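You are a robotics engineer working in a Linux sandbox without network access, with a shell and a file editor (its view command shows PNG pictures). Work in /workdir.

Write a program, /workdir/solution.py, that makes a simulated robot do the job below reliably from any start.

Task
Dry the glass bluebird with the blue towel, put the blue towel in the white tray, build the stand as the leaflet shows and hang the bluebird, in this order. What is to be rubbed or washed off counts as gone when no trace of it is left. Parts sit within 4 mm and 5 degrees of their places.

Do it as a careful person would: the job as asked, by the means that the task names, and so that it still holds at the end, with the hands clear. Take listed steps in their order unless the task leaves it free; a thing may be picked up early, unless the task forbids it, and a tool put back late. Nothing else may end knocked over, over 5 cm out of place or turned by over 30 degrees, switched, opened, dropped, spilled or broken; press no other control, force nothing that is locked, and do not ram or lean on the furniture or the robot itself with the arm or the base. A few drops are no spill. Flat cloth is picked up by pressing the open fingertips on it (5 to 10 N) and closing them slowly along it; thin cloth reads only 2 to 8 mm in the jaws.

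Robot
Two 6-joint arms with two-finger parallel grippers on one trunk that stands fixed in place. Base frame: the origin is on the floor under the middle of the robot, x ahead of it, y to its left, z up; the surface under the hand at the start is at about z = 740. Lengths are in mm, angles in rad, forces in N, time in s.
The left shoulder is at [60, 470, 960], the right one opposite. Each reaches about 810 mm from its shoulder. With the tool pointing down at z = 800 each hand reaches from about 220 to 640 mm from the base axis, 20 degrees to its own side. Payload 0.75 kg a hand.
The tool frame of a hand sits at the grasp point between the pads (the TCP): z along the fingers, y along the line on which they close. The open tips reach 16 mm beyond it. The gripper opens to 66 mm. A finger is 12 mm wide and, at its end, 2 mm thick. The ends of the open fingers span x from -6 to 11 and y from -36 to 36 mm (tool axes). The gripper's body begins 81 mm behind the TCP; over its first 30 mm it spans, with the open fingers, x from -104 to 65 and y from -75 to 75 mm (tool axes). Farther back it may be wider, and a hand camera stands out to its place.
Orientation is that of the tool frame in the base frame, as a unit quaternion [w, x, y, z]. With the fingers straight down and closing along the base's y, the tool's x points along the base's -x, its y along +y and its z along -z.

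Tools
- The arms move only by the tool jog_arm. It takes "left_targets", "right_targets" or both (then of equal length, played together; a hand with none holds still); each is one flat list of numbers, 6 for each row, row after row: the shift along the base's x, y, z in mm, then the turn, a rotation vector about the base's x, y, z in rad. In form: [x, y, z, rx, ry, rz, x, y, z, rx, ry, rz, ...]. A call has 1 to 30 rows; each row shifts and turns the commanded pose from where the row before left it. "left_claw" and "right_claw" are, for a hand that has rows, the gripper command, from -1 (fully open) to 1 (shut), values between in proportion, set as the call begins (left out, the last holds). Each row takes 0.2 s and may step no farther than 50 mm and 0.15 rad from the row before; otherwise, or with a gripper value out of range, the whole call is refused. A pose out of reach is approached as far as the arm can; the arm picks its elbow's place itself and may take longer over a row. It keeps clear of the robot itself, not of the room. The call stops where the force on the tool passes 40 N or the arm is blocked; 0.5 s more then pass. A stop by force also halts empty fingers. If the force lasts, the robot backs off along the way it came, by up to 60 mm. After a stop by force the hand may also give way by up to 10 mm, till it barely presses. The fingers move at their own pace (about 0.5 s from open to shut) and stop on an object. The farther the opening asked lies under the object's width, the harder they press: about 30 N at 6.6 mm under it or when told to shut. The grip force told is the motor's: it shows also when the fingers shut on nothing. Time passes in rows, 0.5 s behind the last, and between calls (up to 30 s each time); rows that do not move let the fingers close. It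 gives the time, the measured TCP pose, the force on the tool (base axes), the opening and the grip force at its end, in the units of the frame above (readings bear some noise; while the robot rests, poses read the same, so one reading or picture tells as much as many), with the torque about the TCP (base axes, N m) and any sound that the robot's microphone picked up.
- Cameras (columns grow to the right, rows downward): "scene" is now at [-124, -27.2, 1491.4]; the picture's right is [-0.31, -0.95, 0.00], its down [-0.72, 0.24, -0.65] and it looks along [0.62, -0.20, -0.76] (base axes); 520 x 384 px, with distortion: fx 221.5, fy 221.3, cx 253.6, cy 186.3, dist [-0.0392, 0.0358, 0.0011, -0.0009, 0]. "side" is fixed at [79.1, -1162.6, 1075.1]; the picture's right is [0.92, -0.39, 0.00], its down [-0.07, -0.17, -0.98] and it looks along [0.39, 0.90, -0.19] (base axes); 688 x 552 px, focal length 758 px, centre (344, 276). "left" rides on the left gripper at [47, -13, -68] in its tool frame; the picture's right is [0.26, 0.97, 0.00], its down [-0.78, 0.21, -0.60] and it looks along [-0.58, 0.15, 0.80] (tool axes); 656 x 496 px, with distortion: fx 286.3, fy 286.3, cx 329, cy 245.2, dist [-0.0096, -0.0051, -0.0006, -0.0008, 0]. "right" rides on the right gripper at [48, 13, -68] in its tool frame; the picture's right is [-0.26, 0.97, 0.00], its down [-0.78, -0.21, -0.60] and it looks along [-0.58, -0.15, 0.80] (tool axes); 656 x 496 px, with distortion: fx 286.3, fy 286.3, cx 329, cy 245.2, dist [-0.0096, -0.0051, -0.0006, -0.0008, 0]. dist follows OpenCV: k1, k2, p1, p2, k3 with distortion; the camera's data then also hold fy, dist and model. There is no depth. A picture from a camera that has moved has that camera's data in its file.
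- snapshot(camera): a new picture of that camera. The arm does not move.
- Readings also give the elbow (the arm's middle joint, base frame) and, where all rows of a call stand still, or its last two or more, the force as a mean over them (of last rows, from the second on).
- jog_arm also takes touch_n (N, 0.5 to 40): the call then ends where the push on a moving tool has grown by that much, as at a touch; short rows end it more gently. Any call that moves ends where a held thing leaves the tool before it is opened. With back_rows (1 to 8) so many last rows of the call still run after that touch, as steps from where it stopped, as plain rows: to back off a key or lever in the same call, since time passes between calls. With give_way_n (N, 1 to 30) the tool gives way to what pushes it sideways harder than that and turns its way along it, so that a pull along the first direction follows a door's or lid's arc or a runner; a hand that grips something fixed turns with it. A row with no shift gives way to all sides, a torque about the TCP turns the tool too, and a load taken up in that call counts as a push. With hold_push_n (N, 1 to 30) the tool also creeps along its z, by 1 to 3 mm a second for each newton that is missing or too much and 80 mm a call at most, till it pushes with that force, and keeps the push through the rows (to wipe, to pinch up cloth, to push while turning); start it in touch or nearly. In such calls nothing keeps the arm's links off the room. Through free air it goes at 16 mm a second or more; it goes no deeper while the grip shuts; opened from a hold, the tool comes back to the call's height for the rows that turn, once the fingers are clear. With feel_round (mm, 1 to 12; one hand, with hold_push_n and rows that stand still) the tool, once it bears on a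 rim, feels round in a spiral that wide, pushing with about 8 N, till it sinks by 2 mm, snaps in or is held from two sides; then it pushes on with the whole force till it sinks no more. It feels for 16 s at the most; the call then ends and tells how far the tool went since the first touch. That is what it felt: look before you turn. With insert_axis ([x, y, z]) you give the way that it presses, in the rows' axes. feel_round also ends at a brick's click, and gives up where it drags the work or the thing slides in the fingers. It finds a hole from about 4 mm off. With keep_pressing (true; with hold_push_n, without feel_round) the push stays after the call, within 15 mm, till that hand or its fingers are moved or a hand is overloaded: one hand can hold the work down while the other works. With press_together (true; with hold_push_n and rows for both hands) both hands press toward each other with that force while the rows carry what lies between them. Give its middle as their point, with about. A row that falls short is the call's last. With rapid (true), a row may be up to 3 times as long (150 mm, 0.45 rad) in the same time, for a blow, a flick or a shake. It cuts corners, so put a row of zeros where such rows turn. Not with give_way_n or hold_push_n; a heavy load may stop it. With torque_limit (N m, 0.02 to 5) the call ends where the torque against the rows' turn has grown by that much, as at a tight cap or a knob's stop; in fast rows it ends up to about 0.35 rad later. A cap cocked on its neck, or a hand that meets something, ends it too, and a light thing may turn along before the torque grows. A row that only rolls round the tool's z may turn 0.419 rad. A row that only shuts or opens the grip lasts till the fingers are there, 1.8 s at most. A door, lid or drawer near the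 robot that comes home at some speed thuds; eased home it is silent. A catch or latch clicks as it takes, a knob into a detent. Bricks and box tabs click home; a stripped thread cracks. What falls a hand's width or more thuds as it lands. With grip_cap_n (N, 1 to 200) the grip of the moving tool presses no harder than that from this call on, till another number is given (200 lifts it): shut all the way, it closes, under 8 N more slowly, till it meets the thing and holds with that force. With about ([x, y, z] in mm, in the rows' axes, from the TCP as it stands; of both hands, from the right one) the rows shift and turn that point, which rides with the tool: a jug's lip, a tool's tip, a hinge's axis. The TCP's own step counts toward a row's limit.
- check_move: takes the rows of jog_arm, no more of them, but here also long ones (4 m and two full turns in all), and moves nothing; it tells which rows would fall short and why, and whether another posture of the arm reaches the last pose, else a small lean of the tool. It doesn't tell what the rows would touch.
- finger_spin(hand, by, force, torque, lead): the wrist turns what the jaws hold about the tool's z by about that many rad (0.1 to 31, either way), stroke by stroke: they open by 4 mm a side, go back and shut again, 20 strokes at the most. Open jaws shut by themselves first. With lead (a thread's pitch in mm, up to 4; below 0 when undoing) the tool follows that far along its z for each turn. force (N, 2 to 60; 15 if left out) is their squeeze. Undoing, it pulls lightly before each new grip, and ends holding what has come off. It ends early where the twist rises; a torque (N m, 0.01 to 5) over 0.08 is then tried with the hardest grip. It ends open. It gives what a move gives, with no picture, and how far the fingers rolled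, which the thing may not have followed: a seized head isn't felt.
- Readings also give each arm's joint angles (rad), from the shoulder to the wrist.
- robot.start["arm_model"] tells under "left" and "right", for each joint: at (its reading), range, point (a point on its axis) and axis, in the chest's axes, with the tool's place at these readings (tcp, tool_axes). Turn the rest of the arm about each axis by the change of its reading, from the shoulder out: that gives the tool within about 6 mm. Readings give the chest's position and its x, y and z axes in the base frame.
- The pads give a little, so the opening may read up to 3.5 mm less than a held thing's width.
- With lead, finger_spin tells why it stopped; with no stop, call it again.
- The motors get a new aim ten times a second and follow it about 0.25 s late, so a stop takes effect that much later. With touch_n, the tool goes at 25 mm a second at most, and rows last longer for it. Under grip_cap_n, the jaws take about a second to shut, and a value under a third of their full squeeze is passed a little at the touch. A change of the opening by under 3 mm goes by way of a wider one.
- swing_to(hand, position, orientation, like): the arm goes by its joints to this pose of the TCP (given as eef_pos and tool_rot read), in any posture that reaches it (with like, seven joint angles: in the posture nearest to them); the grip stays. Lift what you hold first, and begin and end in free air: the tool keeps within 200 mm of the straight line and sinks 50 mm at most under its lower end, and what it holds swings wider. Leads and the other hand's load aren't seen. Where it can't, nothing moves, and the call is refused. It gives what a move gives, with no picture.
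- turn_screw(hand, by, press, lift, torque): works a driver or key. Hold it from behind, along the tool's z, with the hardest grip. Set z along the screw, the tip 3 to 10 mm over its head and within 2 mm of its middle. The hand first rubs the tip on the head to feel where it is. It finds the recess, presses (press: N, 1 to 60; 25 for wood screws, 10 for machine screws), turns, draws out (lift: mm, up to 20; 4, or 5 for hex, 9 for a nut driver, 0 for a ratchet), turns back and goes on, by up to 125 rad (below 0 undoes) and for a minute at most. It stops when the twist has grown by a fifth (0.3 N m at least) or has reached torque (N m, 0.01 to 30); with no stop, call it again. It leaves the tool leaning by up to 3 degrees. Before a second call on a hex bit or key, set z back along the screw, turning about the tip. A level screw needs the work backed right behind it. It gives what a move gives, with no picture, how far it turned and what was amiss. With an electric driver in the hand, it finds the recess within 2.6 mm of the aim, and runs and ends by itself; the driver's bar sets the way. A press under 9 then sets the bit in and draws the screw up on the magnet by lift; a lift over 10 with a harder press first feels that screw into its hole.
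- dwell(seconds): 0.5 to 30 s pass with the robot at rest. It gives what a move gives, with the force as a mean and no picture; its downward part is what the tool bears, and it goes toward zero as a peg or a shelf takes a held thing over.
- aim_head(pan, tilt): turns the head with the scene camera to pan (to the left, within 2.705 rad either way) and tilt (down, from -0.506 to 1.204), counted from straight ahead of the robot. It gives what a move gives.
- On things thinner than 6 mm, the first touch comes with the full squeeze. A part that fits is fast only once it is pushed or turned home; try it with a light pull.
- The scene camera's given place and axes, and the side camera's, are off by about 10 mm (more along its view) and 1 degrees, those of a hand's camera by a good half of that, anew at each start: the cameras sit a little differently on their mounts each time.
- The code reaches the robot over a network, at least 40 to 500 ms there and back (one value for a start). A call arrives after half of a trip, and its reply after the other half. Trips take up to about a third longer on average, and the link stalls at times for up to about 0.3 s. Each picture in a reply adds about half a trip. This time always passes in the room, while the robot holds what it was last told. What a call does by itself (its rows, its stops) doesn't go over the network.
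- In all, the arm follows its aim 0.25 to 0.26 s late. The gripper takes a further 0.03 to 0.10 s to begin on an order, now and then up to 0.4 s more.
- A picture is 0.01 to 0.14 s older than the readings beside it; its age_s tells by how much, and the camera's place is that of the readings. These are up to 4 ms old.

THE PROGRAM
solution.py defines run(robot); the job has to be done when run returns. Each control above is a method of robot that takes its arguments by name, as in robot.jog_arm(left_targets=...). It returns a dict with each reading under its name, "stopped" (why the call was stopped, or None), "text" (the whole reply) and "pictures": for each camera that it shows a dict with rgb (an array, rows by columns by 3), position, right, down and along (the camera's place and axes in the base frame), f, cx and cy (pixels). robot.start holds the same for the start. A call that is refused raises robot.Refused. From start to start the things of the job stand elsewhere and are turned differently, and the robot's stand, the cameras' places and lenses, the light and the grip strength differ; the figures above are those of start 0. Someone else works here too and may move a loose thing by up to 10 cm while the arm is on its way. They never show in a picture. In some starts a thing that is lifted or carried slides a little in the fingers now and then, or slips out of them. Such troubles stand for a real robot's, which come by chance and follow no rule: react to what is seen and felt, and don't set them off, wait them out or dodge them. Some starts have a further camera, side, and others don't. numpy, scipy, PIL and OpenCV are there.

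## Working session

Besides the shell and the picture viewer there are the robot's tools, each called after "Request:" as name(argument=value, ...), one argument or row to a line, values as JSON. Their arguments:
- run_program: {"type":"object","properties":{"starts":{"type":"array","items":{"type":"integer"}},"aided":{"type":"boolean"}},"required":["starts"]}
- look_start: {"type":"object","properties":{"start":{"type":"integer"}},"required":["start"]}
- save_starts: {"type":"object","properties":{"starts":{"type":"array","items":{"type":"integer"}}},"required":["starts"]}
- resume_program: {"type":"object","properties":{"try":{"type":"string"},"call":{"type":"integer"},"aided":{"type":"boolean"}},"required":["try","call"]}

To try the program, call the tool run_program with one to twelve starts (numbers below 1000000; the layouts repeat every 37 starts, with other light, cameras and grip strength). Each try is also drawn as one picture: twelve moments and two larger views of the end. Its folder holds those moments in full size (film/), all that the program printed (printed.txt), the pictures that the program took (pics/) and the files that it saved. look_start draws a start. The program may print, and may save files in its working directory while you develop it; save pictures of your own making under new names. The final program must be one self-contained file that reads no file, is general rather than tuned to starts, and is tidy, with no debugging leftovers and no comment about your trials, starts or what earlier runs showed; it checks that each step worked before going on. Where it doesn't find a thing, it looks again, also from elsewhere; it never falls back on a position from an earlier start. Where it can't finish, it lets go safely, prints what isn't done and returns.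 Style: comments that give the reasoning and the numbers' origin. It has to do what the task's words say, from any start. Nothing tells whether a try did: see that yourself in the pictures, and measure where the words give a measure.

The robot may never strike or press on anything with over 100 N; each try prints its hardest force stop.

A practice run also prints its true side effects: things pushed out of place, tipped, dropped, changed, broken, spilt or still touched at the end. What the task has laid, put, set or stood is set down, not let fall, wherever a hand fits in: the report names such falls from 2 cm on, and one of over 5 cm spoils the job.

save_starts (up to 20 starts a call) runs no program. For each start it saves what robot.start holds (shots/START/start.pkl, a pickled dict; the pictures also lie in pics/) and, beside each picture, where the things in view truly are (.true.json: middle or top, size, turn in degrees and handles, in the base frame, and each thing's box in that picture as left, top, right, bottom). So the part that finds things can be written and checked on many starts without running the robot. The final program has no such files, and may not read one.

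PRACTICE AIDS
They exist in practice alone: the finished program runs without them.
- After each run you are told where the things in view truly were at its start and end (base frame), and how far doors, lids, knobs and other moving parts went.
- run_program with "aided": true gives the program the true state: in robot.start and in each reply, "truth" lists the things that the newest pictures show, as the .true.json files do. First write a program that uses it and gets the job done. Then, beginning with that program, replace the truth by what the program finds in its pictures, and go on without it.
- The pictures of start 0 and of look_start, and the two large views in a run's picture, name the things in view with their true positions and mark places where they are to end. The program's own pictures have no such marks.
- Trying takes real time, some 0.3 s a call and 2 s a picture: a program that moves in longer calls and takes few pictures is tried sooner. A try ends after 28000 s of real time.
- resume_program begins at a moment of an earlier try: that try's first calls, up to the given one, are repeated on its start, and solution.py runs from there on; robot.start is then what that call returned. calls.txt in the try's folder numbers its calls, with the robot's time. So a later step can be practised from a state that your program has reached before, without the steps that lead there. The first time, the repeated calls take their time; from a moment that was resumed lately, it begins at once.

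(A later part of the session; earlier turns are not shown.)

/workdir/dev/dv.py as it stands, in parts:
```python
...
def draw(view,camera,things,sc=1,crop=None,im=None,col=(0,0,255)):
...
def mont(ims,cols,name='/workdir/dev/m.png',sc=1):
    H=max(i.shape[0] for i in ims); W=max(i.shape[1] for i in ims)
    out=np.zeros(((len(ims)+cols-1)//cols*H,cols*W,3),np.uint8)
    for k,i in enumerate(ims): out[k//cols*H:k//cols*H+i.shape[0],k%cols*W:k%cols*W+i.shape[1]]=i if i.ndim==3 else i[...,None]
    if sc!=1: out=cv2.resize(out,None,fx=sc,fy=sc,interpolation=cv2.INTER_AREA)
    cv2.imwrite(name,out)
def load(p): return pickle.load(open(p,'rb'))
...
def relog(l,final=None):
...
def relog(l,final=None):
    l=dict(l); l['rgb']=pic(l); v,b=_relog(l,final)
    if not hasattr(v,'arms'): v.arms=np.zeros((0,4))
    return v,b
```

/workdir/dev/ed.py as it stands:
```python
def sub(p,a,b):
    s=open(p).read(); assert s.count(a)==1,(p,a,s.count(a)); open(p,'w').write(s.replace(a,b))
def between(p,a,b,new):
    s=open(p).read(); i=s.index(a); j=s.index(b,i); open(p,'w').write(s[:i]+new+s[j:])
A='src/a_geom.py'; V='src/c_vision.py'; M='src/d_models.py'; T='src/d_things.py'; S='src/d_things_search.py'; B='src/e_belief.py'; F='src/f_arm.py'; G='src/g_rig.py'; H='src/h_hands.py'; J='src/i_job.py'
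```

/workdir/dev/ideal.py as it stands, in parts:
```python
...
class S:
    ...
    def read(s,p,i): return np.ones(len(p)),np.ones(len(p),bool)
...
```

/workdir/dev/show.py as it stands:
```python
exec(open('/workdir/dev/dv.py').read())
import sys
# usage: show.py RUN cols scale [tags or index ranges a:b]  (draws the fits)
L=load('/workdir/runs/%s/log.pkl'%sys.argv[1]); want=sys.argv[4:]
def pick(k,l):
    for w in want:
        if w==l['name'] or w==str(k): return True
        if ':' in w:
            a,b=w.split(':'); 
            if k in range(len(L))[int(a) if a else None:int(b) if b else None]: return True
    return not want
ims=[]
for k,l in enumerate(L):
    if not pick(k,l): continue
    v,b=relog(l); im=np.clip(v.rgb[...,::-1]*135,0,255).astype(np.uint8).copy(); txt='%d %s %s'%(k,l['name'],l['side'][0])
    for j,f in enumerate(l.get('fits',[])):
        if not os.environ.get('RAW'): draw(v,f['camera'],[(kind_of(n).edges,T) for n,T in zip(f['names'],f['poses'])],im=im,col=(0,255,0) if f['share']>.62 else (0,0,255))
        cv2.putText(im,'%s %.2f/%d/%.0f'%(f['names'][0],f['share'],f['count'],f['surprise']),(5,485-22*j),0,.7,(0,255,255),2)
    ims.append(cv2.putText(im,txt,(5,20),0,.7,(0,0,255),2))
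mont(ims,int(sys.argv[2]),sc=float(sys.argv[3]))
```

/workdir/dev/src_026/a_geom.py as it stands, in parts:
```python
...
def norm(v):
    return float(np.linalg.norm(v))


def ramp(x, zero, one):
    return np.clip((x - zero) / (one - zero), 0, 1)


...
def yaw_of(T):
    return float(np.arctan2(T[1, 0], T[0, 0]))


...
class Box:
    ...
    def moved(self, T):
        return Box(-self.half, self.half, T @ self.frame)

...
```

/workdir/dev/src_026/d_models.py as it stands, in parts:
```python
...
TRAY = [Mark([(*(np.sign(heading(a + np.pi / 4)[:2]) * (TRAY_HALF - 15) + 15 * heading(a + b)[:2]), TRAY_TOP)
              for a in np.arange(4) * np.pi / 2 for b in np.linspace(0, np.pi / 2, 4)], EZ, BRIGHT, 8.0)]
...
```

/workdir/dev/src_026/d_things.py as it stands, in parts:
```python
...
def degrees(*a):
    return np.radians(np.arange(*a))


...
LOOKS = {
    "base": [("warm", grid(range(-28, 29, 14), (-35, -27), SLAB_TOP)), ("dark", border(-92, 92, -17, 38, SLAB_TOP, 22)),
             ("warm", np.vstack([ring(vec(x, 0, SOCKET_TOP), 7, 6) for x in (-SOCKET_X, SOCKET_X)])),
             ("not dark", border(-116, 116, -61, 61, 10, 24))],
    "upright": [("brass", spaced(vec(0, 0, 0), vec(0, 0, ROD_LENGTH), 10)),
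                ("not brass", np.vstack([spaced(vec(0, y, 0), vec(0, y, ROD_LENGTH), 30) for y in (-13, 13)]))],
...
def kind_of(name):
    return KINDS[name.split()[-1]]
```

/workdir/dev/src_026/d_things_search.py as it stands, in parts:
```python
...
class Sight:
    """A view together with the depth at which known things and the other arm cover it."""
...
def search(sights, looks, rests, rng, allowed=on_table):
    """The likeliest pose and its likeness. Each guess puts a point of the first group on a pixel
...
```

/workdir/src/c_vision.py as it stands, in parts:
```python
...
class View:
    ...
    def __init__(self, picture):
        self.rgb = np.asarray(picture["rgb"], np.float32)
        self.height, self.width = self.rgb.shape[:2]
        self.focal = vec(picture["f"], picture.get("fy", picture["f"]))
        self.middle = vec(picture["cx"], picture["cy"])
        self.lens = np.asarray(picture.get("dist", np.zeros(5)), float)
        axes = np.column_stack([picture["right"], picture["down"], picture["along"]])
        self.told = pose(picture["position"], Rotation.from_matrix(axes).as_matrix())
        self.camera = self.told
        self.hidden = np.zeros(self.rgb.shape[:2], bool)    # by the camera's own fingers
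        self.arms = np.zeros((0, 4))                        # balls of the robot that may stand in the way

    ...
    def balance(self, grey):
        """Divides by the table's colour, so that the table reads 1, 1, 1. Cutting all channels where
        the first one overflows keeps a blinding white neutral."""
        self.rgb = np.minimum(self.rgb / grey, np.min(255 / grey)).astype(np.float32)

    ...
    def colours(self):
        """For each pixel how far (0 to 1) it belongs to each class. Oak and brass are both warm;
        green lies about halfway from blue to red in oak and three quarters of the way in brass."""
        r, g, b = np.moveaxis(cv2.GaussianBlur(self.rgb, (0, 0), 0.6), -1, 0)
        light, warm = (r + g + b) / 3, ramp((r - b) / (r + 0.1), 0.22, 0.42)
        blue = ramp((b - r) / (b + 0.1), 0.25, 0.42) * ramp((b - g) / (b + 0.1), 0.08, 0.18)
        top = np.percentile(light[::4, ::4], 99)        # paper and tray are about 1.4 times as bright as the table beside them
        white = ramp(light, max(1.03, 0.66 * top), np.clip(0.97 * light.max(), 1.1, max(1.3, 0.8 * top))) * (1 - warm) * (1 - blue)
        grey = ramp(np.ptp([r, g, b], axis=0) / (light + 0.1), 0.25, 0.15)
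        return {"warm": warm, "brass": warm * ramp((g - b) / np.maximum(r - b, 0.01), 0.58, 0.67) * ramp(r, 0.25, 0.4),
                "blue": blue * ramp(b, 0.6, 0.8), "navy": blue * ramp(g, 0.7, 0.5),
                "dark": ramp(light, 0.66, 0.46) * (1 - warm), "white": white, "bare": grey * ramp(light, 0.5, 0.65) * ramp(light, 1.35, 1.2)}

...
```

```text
truly, at the start (base frame, mm): blue towel middle [383.0, 50.0, 748.0], its own corners [[316.0, 131.0, 746.0], [316.0, -32.0, 750.0], [455.0, -20.0, 748.0], [455.0, 121.0, 755.0]], 83% lying open; glass bluebird middle [491.0, 220.0, 787.0], turned -90.0 degrees; dish top [378.0, -207.0, 744.0], turned -83.0 degrees; slate stand base middle [558.0, 58.0, 757.0], turned -109.0 degrees; brass upright middle [595.0, -180.0, 847.0], turned -90.0 degrees; brass upright middle [595.0, -230.0, 847.0], turned -90.0 degrees; oak cross bar middle [525.0, -214.0, 748.0], turned -75.0 degrees; brass hook middle [510.0, -249.0, 747.0], turned 15.0 degrees; mailer left front ear middle [345.0, -778.0, 741.0], turned to -0.0 degrees (shut 90.0, open 0.0); mailer left inner wall middle [440.0, -683.0, 741.0], turned to 0.0 degrees (shut 90.0, open 0.0); mailer left wall top middle [440.0, -723.0, 741.0], turned to 0.0 degrees (shut 90.0, open 0.0); mailer left outer wall middle [440.0, -764.0, 741.0], turned to -0.0 degrees (shut 90.0, open 0.0); heart case middle [375.0, -555.0, 748.0], turned -90.0 degrees; wax pot middle [470.0, -555.0, 748.0], turned -90.0 degrees; mailer front wall middle [344.0, -900.0, 741.0], turned to -0.0 degrees (shut 90.0, open 0.0); mailer left back ear middle [535.0, -778.0, 741.0], turned to 0.0 degrees (shut 90.0, open 0.0)
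truly, at the end (base frame, mm): blue towel middle [369.0, -220.0, 759.0], its own corners [[321.0, -281.0, 801.0], [439.0, -270.0, 776.0], [419.0, -148.0, 758.0], [298.0, -161.0, 761.0]], 54% lying open; glass bluebird middle [438.0, 64.0, 867.0], turned -169.0 degrees; dish top [378.0, -207.0, 744.0], turned -83.0 degrees; slate stand base middle [441.0, 30.0, 757.0], turned -167.0 degrees; brass upright middle [368.0, 15.0, 847.0], turned -137.0 degrees; brass upright middle [514.0, 47.0, 847.0], turned -77.0 degrees; oak cross bar middle [441.0, 32.0, 938.0], turned 12.0 degrees; brass hook middle [437.0, 50.0, 943.0], turned -167.0 degrees; heart case middle [375.0, -555.0, 748.0], turned -90.0 degrees; wax pot middle [470.0, -555.0, 748.0], turned -90.0 degrees; mailer left inner wall middle [440.0, -683.0, 741.0], turned to 0.0 degrees (shut 90.0, open 0.0); mailer left wall top middle [440.0, -723.0, 741.0], turned to 0.0 degrees (shut 90.0, open 0.0); mailer left front ear middle [345.0, -778.0, 741.0], turned to -0.0 degrees (shut 90.0, open 0.0); mailer left outer wall middle [440.0, -764.0, 741.0], turned to -0.0 degrees (shut 90.0, open 0.0); buffer middle [560.0, -555.0, 748.0], turned -90.0 degrees
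truly, parts that move: mailer left front ear turns from 90 (shut) to 0 (open) degrees: -0 at the start, -0 to -0 on the way, -0 at the end; mailer left inner wall turns from 90 (shut) to 0 (open) degrees: 0 at the start, 0 to 0 on the way, 0 at the end; mailer left wall top turns from 90 (shut) to 0 (open) degrees: 0 at the start, 0 to 0 on the way, 0 at the end; mailer left outer wall turns from 90 (shut) to 0 (open) degrees: -0 at the start, -0 to -0 on the way, -0 at the end; mailer front wall turns from 90 (shut) to 0 (open) degrees: -0 at the start, -0 to -0 on the way, -0 at the end; mailer left back ear turns from 90 (shut) to 0 (open) degrees: 0 at the start, 0 to 0 on the way, 0 at the end
clock 880.3 looks 92

start 278: the program ran to its end; ended at 757 s after 379 calls; force stops 0; side effects: none; picture: runs/028_start278/film.png
truly, at the start (base frame, mm): blue towel middle [333.0, 100.0, 748.0], its own corners [[266.0, 181.0, 746.0], [266.0, 18.0, 750.0], [405.0, 30.0, 748.0], [405.0, 171.0, 755.0]], 83% lying open; glass bluebird middle [441.0, 270.0, 787.0], turned -90.0 degrees; dish top [355.0, -204.0, 744.0], turned -86.0 degrees; slate stand base middle [505.0, 70.0, 757.0], turned -70.0 degrees; brass upright middle [545.0, -130.0, 847.0], turned -90.0 degrees; brass upright middle [545.0, -180.0, 847.0], turned -90.0 degrees; oak cross bar middle [651.0, -300.0, 748.0], turned -163.0 degrees; brass hook middle [664.0, -303.0, 763.0], turned 91.0 degrees; mailer left wall top middle [390.0, -673.0, 741.0], turned to 0.0 degrees (shut 90.0, open 0.0); mailer left outer wall middle [390.0, -714.0, 741.0], turned to -0.0 degrees (shut 90.0, open 0.0); mailer left inner wall middle [390.0, -633.0, 741.0], turned to 0.0 degrees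 (shut 90.0, open 0.0); mailer left front ear middle [295.0, -728.0, 741.0], turned to -0.0 degrees (shut 90.0, open 0.0); mailer left back ear middle [485.0, -728.0, 741.0], turned to 0.0 degrees (shut 90.0, open 0.0); heart case middle [325.0, -505.0, 748.0], turned -90.0 degrees; wax pot middle [420.0, -505.0, 748.0], turned -90.0 degrees; mailer middle [390.0, -850.0, 741.0], turned -90.0 degrees
truly, at the end (base frame, mm): blue towel middle [355.0, -191.0, 755.0], its own corners [[312.0, -122.0, 744.0], [293.0, -251.0, 755.0], [410.0, -256.0, 758.0], [415.0, -143.0, 773.0]], 53% lying open; glass bluebird middle [442.0, 36.0, 867.0], turned -91.0 degrees; dish top [355.0, -204.0, 744.0], turned -86.0 degrees; slate stand base middle [474.0, 34.0, 757.0], turned -89.0 degrees; brass upright middle [474.0, -41.0, 847.0], turned -89.0 degrees; brass upright middle [471.0, 109.0, 847.0], turned -91.0 degrees; oak cross bar middle [472.0, 34.0, 938.0], turned -89.0 degrees; brass hook middle [454.0, 33.0, 943.0], turned -89.0 degrees; heart case middle [325.0, -505.0, 748.0], turned -90.0 degrees; wax pot middle [420.0, -505.0, 748.0], turned -90.0 degrees; mailer left inner wall middle [390.0, -633.0, 741.0], turned to 0.0 degrees (shut 90.0, open 0.0); mailer left wall top middle [390.0, -673.0, 741.0], turned to 0.0 degrees (shut 90.0, open 0.0); mailer left front ear middle [295.0, -728.0, 741.0], turned to -0.0 degrees (shut 90.0, open 0.0); mailer left outer wall middle [390.0, -714.0, 741.0], turned to -0.0 degrees (shut 90.0, open 0.0); buffer middle [510.0, -505.0, 748.0], turned -90.0 degrees; mailer left back ear middle [485.0, -728.0, 741.0], turned to 0.0 degrees (shut 90.0, open 0.0)
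truly, parts that move: mailer left wall top turns from 90 (shut) to 0 (open) degrees: 0 at the start, 0 to 0 on the way, 0 at the end; mailer left outer wall turns from 90 (shut) to 0 (open) degrees: -0 at the start, -0 to -0 on the way, -0 at the end; mailer left inner wall turns from 90 (shut) to 0 (open) degrees: 0 at the start, 0 to 0 on the way, 0 at the end; mailer left front ear turns from 90 (shut) to 0 (open) degrees: -0 at the start, -0 to -0 on the way, -0 at the end; mailer left back ear turns from 90 (shut) to 0 (open) degrees: 0 at the start, 0 to 0 on the way, 0 at the end; mailer left lid wing turns from 90 (shut) to 0 (open) degrees: 0 at the start, 0 to 0 on the way, 0 at the end; light switch rocker turns from -7 (shut) to 7 (open) degrees: 7 at the start, 7 to 7 on the way, 7 at the end
clock 757.4 looks 97
```

```bash
cd /workdir; grep -n -E 'tray' runs/028_start270/trace.txt | cut -c1-100 | head -24; cat > /tmp/t.py <<'EOF'
exec(open('/workdir/dev/dv.py').read())
L=load('runs/028_start270/log.pkl'); ims=[]
k=next((i for i,l in enumerate(L) if l['name']!='survey' and 'tray' in l['value']),None); T=L[k]['value']['tray']; print(T[:3,3],np.degrees(yaw_of(T)))
for i in (13,14,15,16,17,18):
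    v,b=relog(L[i]); c=v.colours
    ims+=[draw(v,v.camera,[(TRAY,T)]),(c['white']*255).astype(np.uint8)]
mont(ims,4,sc=0.62)
EOF
python3 /tmp/t.py
```

```text
32:  144  27   TROUBLE not found: tray
58:  279  54   TROUBLE not found: tray
84:  408  81   TROUBLE not found: tray
109:  545 108   TROUBLE not found: tray
133:  674 135   TROUBLE not found: tray
152:  762 155   fit tray 0.65/426/2 d5.5/0.5
194:  883 164   locate tray
195:  888 165     NOFIT tray 0.49/86/1 d0.1/0.0
196:  892 166     NOFIT tray 0.49/161/1 d0.1/0.0
197:  937 172     fit tray 0.78/199/2 d12.5/1.1
207:  953 174   locate tray
208:  958 175     NOFIT tray 0.54/69/4 d1.4/0.0
209:  962 176     NOFIT tray 0.49/144/5 d1.2/0.0
210: 1008 182     fit tray 0.88/247/4 d12.8/0.2
214: 1016 183   locate tray
215: 1025 184     NOFIT tray 0.54/67/0 d3.9/0.2
216: 1031 185     NOFIT tray 0.54/142/3 d3.0/0.1
217: 1072 192     fit tray 0.70/274/4 d15.7/1.4
233: 1124 194   locate tray
234: 1128 195     fit tray 0.73/73/0 d0.3/0.0
[ 364.08 -168.82  740.01] 86.73366210450565
```

View /workdir/dev/m.png

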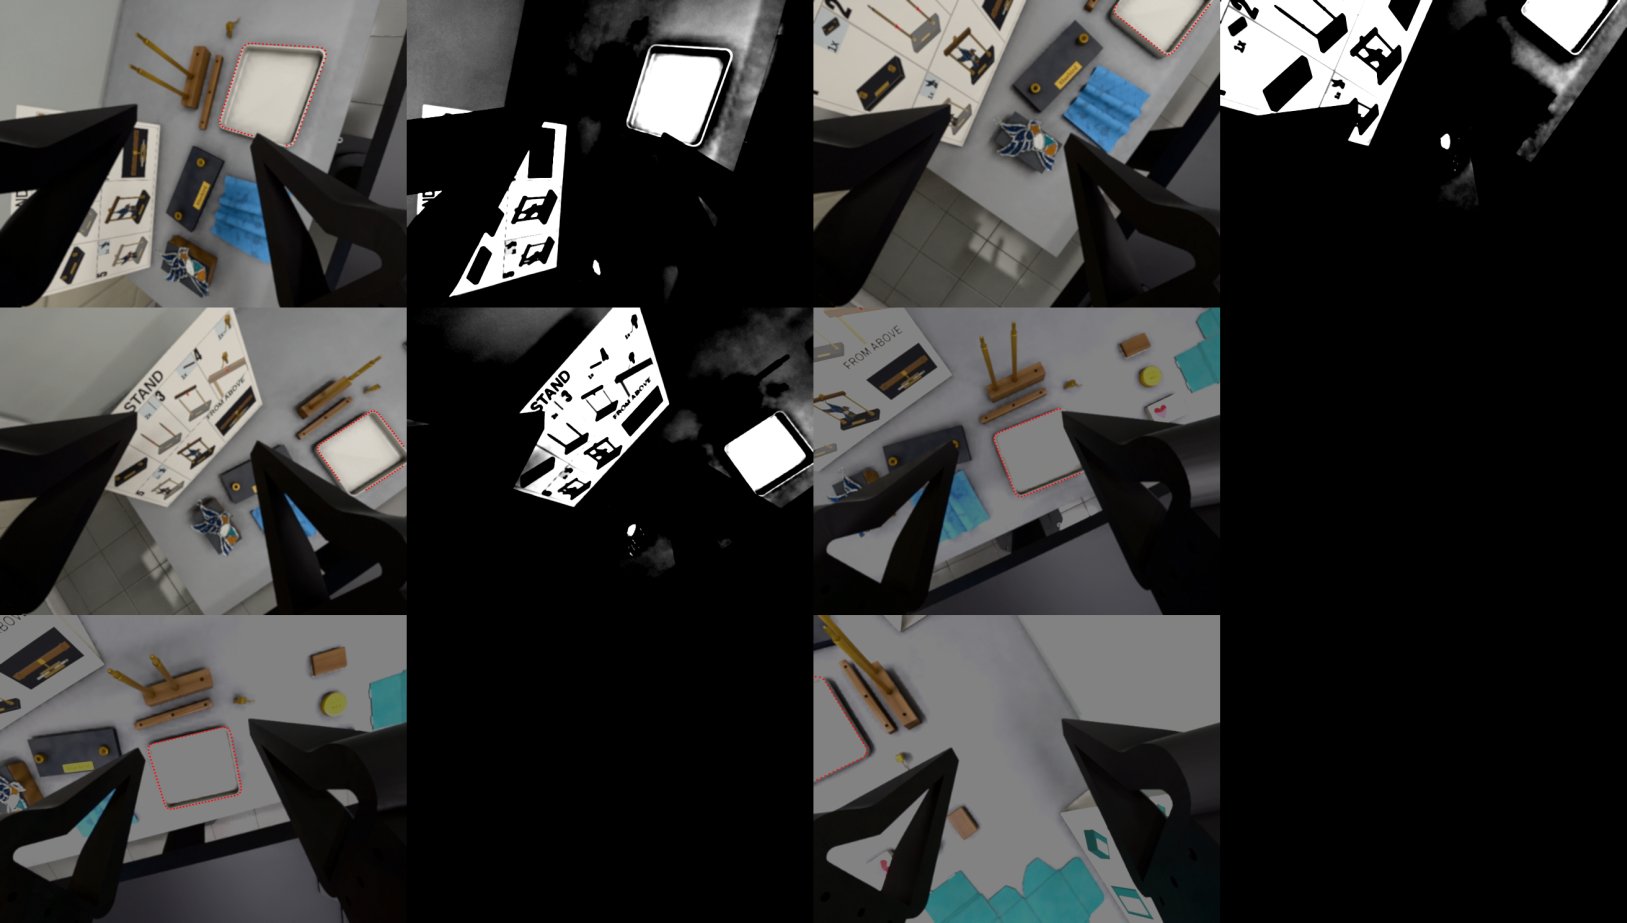

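```bash
cd /workdir && ls runs/028_start270/pics | sed -n '1,30p' | tr '\n' ' '; python3 - <<'EOF'
import cv2,glob,numpy as np
fs=sorted(glob.glob('runs/028_start270/pics/*right*.png')); print(len(fs))
ims=[cv2.imread(f) for f in fs[8:10]]
for im in ims: print([(im[...,c]>=254).mean().round(2) for c in range(3)])
top=np.hstack(ims); st=np.clip((top.astype(float)-195)*4.2,0,255).astype(np.uint8)
cv2.imwrite('dev/m.png',np.vstack([top,st]))
# exposure statistics over all saved starts
import pickle,sys
sys.argv=['x']; exec(open('/workdir/dev/dv.py').read())
g=[]
for run in sorted(glob.glob('runs/0[12]*')):
    for side in ('left','right'):
        fs=sorted(glob.glob(run+'/pics/*%s*.png'%side))[1:6]
        if len(fs)<3: continue
        m=np.median([np.percentile(cv2.imread(f)[:200].reshape(-1,3),60,axis=0) for f in fs],0); g.append((m.max(),run[5:],side,m))
g.sort(key=lambda x:-x[0]); print(len(g)); [print(x) for x in g[:8]]; [print(x) for x in g[-3:]]
EOF
```

```text
000_left.json 000_left.png 000_right.json 000_right.png 000_scene.json 000_scene.png 000_side.json 000_side.png 004_left.json 004_left.png 006_left.json 006_left.png 008_left.json 008_left.png 009_left.json 009_left.png 012_left.json 012_left.png 014_left.json 014_left.png 020_right.json 020_right.png 022_right.json 022_right.png 024_right.json 024_right.png 025_right.json 025_right.png 028_right.json 028_right.png 140
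[np.float64(0.24), np.float64(0.17), np.float64(0.18)]
[np.float64(0.27), np.float64(0.23), np.float64(0.24)]
240
(np.float64(254.0), '028_start270', 'right', array([254., 254., 254.]))
(np.float64(227.0), '017_start97', 'left', array([227., 206., 200.]))
(np.float64(214.0), '026_start248', 'right', array([186., 198., 214.]))
(np.float64(212.0), '015_start70', 'left', array([194., 195., 212.]))
(np.float64(211.0), '016_start49', 'right', array([196., 205., 211.]))
(np.float64(196.0), '027_start263', 'left', array([185., 187., 196.]))
(np.float64(194.0), '021_start246', 'left', array([194., 171., 151.]))
(np.float64(194.0), '026_start228', 'left', array([184., 186., 194.]))
(np.float64(104.0), '015_start63', 'right', array([ 97., 101., 104.]))
(np.float64(101.0), '021_start240', 'right', array([ 97., 101.,  99.]))
(np.float64(92.0), '015_start61', 'left', array([82., 87., 92.]))
```

View /workdir/dev/m.png

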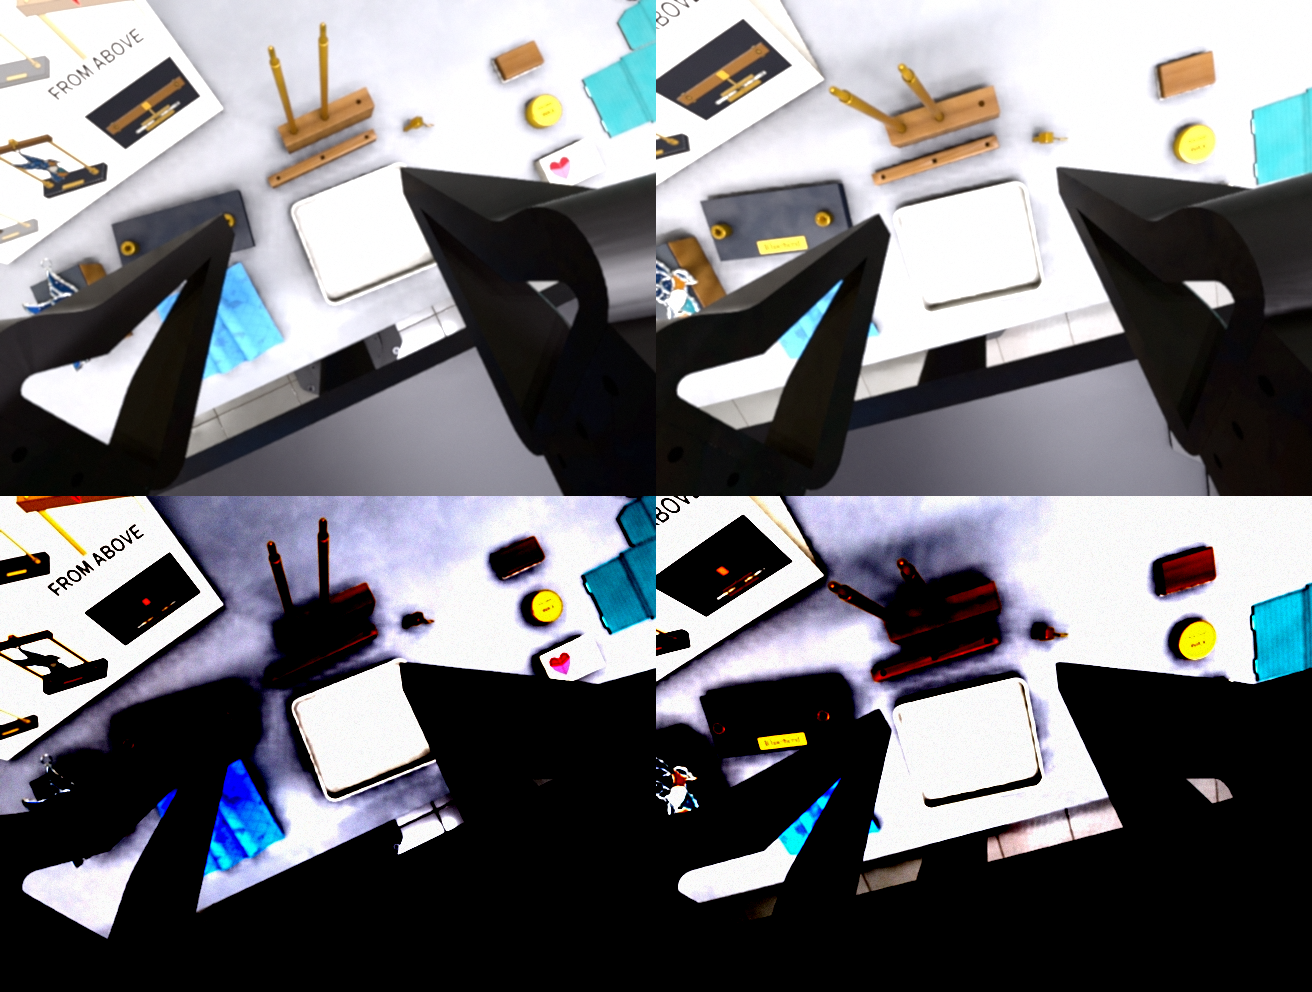

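```bash
cd /workdir && cat > /tmp/e.py <<'EOF'
exec(open('dev/ed.py').read())
sub(V,'''        top = np.percentile(light[::4, ::4], 99)        # paper and tray are about 1.4 times as bright as the table beside them
        white = ramp(light, max(1.03, 0.66 * top), np.clip(0.97 * light.max(), 1.1, max(1.3, 0.8 * top))) * (1 - warm) * (1 - blue)
''','''        # Paper and tray are about 1.4 times as bright as the table beside them, unless the picture overflows.
        top = np.percentile(light[::4, ::4], 99)
        full = min(np.clip(0.97 * light.max(), 1.1, max(1.3, 0.8 * top)), 0.985 * self.ceiling)
        white = ramp(light, min(max(1.03, 0.66 * top), full - 0.05), full) * (1 - warm) * (1 - blue)
''')
sub(V,'''        self.rgb = np.minimum(self.rgb / grey, np.min(255 / grey)).astype(np.float32)''','''        self.ceiling = np.min(255 / grey)
        self.rgb = np.minimum(self.rgb / grey, self.ceiling).astype(np.float32)''')
sub(V,'''        self.height, self.width = self.rgb.shape[:2]
''','''        (self.height, self.width), self.ceiling = self.rgb.shape[:2], 255.0
''')
sub('dev/dv.py',"    if not hasattr(v,'arms')","    if not hasattr(v,'ceiling'): v.ceiling=max(v.rgb.max(),1.0) if (v.rgb.min(2)>v.rgb.max()-.01).mean()>.01 else 9\n    if not hasattr(v,'arms')")
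EOF
python3 /tmp/e.py; cat > /tmp/t.py <<'EOF'
exec(open('/workdir/dev/dv.py').read())
rng=np.random.default_rng(0)
L=load('runs/028_start270/log.pkl')
k=next((i for i,l in enumerate(L) if l['name']!='survey' and 'tray' in l['value']),None); W=L[k]['value']
for a in (13,20,40,47):
    vs=[relog(l,L[k])[0] for l in L[a:a+7]]
    S=[Sight(v,[b.moved(W[m]) for m in ('base','leaflet','holder') for b in kind_of(m).covers]) for v in vs]
    T,val=search(S,LOOKS['tray'],kind_of('tray').rests,rng); print(val,norm(T[:3,3]-W['tray'][:3,3]))
EOF
python3 /tmp/t.py; for s in 264 265 269; do grep -B3 -A5 TROUBLE runs/028_start$s/trace.txt | grep -E 'fit|FIT|TROU' | cut -c1-80; done; grep -n -E 'mount hook' runs/028_start275/trace.txt | head -1; awk '/mount hook/{f=1} f' runs/028_start275/trace.txt | grep -v -E 'fit (base|first|second)|line miss' | cut -c1-120 | head -60
```

```text
0.8533407911615098 20.321427777992593
0.8457323907387359 28.77679461650577
0.8551959999236385 17.417596470338047
0.8579762761407356 18.509424269857057
  298  29       NOFIT base 0.06/114/0 d0.0/0.0
  298  29       TROUBLE the base is not where it was
  310  30     NOFIT base 0.06/173/0 d0.0/0.0
  310  30     fit base 0.75/195/0 d3.0/0.2
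  298  29       NOFIT base 0.07/83/3 d0.3/0.0
  298  29       TROUBLE the base is not where it was
  310  30     NOFIT base 0.01/191/0 d0.0/0.0
  310  30     fit base 0.99/192/0 d3.2/0.1
  266  29       NOFIT base 0.08/74/0 d0.1/0.0
  266  29       TROUBLE the base is not where it was
  272  30     NOFIT base 0.10/179/4 d0.2/0.0
  278  31     NOFIT base 0.12/347/7 d0.1/0.0
279:  648  74 mount hook
  648  74 mount hook
  648  74   locate hook
  664  75     fit hook 0.93/71/10 d1.0/0.2
  664  75   choose hook <1.95,R,1750> at [ 0.  10.9 14.2] way [ 0.  -0.7 -0.7] close [-1.  0.  0.] slant 0.00
  664  75   take R hook 1750
  670  76     fit hook 0.95/65/1 d0.4/0.1
  672  77     fit hook 0.94/65/0 d0.0/0.0
  675  78     fit hook 0.97/63/1 d0.2/0.1
  684  78     check_hold R
  684  79       fit hook 0.98/43/0 d3.6/1.5
  684  79   best_goal R G1:0.0 -> (436,43,947;159) 0s
  684  79   insert R . 19.30 . 120
  696  79     check_hold R
  696  80       fit hook 0.91/47/3 d8.9/12.7
  698  80     line_up R . 120
  702  81       fit bar 0.89/84/1 d0.4/0.2
  702  81       NOFIT hook 0.37/82/0 d0.1/0.3
  708  82       fit bar 0.68/98/1 d0.2/0.3
  708  82       NOFIT hook 0.29/77/0 d0.9/0.3
  711  83       fit bar 0.73/84/1 d0.1/0.2
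  711  83       NOFIT hook 0.23/77/0 d0.7/0.2
  714  84       fit bar 0.80/80/2 d0.1/0.0
  714  84       NOFIT hook 0.28/80/0 d0.4/0.1
  718  85       fit bar 0.70/111/0 d0.0/0.2
  718  85       NOFIT hook 0.27/74/0 d0.3/0.1
  718  85       TROUBLE the hook and the bar could not be seen together
  718  85 recover
  723  85 mount hook
  723  85   locate base
  733  86   best_goal R G1:0.0 -> (436,43,946;159) 0s
  733  86   insert R . 19.30 . 120
  735  86     check_hold R
  735  87       fit hook 0.81/47/0 d0.4/0.3
  737  87     line_up R . 120
  742  88       fit bar 0.86/121/0 d0.0/0.0
  742  88       NOFIT hook 0.27/82/0 d0.5/0.2
  748  89       NOFIT second upright 1.00/8/0 d0.0/0.0
  748  89       fit bar 0.75/104/0 d0.0/0.1
  748  89       NOFIT hook 0.28/78/0 d0.1/0.2
  751  90       NOFIT second upright 0.50/62/0 d0.0/0.0
  751  90       fit bar 0.75/118/0 d0.0/0.1
  751  90       NOFIT hook 0.21/76/0 d0.6/0.1
  754  91       fit bar 0.74/115/0 d0.0/0.0
  754  91       NOFIT hook 0.25/75/1 d1.2/0.8
  757  92       NOFIT second upright 1.00/9/0 d0.0/0.0
  757  92       fit bar 0.78/105/0 d0.0/0.0
  757  92       NOFIT hook 0.26/76/0 d0.4/0.4
  757  92       TROUBLE the hook and the bar could not be seen together
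  757  92 recover
  760  92 mount hook
  760  92   locate base
  764  93     NOFIT base 0.82/177/2 d0.1/0.0
  764  93     NOFIT base 0.83/178/0 d3.6/0.5
  764  93   best_goal R G1:0.0 -> (436,43,946;159) 0s
  764  93   insert R . 19.30 . 120
  766  93     check_hold R
  766  94       fit hook 0.91/46/0 d0.3/0.3
  768  94     line_up R . 120
  772  95       fit bar 0.88/108/3 d0.1/0.0
  772  95       NOFIT hook 0.22/67/2 d2.8/1.3
```

```bash
cd /workdir && python3 dev/show.py 028_start275 3 0.8 78 79 80 81 86 88; awk '/mount hook/{f=1} f' runs/028_start275/trace.txt | grep -v -E 'fit (base|first|second)|line miss' | cut -c1-120 | sed -n '70,100p'
```

```text
  787  99 recover
  790  99 mount hook
  790  99   locate base
  794 100     NOFIT base 0.99/156/0 d0.0/0.0
  794 100     NOFIT base 0.99/153/1 d3.3/0.0
  794 100   put_by R G1:0.0
  794 100     relay hook . -> <G310:5.7,.> 2s
  794 100     best_goal R G310:5.7 -> (470,-368,757;6) 0s
  794 100     set_down R (470,-368,757;6)
  805 100       check_hold R
  805 101         fit hook 0.85/47/1 d2.0/2.2
  810 101       let_go R (470,-368,757;6) .
  813 101   locate hook
  817 102     fit hook 0.97/58/3 d3.0/8.2
  817 102   choose hook <1.65,R,1800> at [ 0.   4.2 19.8] way [ 0.  -0.6 -0.8] close [1. 0. 0.] slant 0.00
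  817 102   take R hook 1800
  828 103     fit hook 0.94/64/8 d1.3/5.4
  830 104     fit hook 0.92/62/1 d0.2/0.2
  835 105     fit hook 0.87/61/3 d0.4/0.2
  843 105     check_hold R
  843 106       fit hook 0.93/41/1 d2.0/1.9
  843 106   best_goal R G1:0.0 -> (436,43,946;158) 0s
  843 106   insert R . 19.30 . 120
  850 106     check_hold R
  850 107       fit hook 0.88/41/0 d0.4/0.7
  852 107     line_up R . 120
  855 108       NOFIT second upright 0.45/20/0 d0.0/0.0
  855 108       fit bar 0.83/121/0 d0.0/0.0
  855 108       fit hook 0.94/66/5 d0.6/0.2
  861 109       NOFIT first upright 0.89/9/0 d0.0/0.0
  861 109       fit bar 0.92/117/1 d0.0/0.0
```

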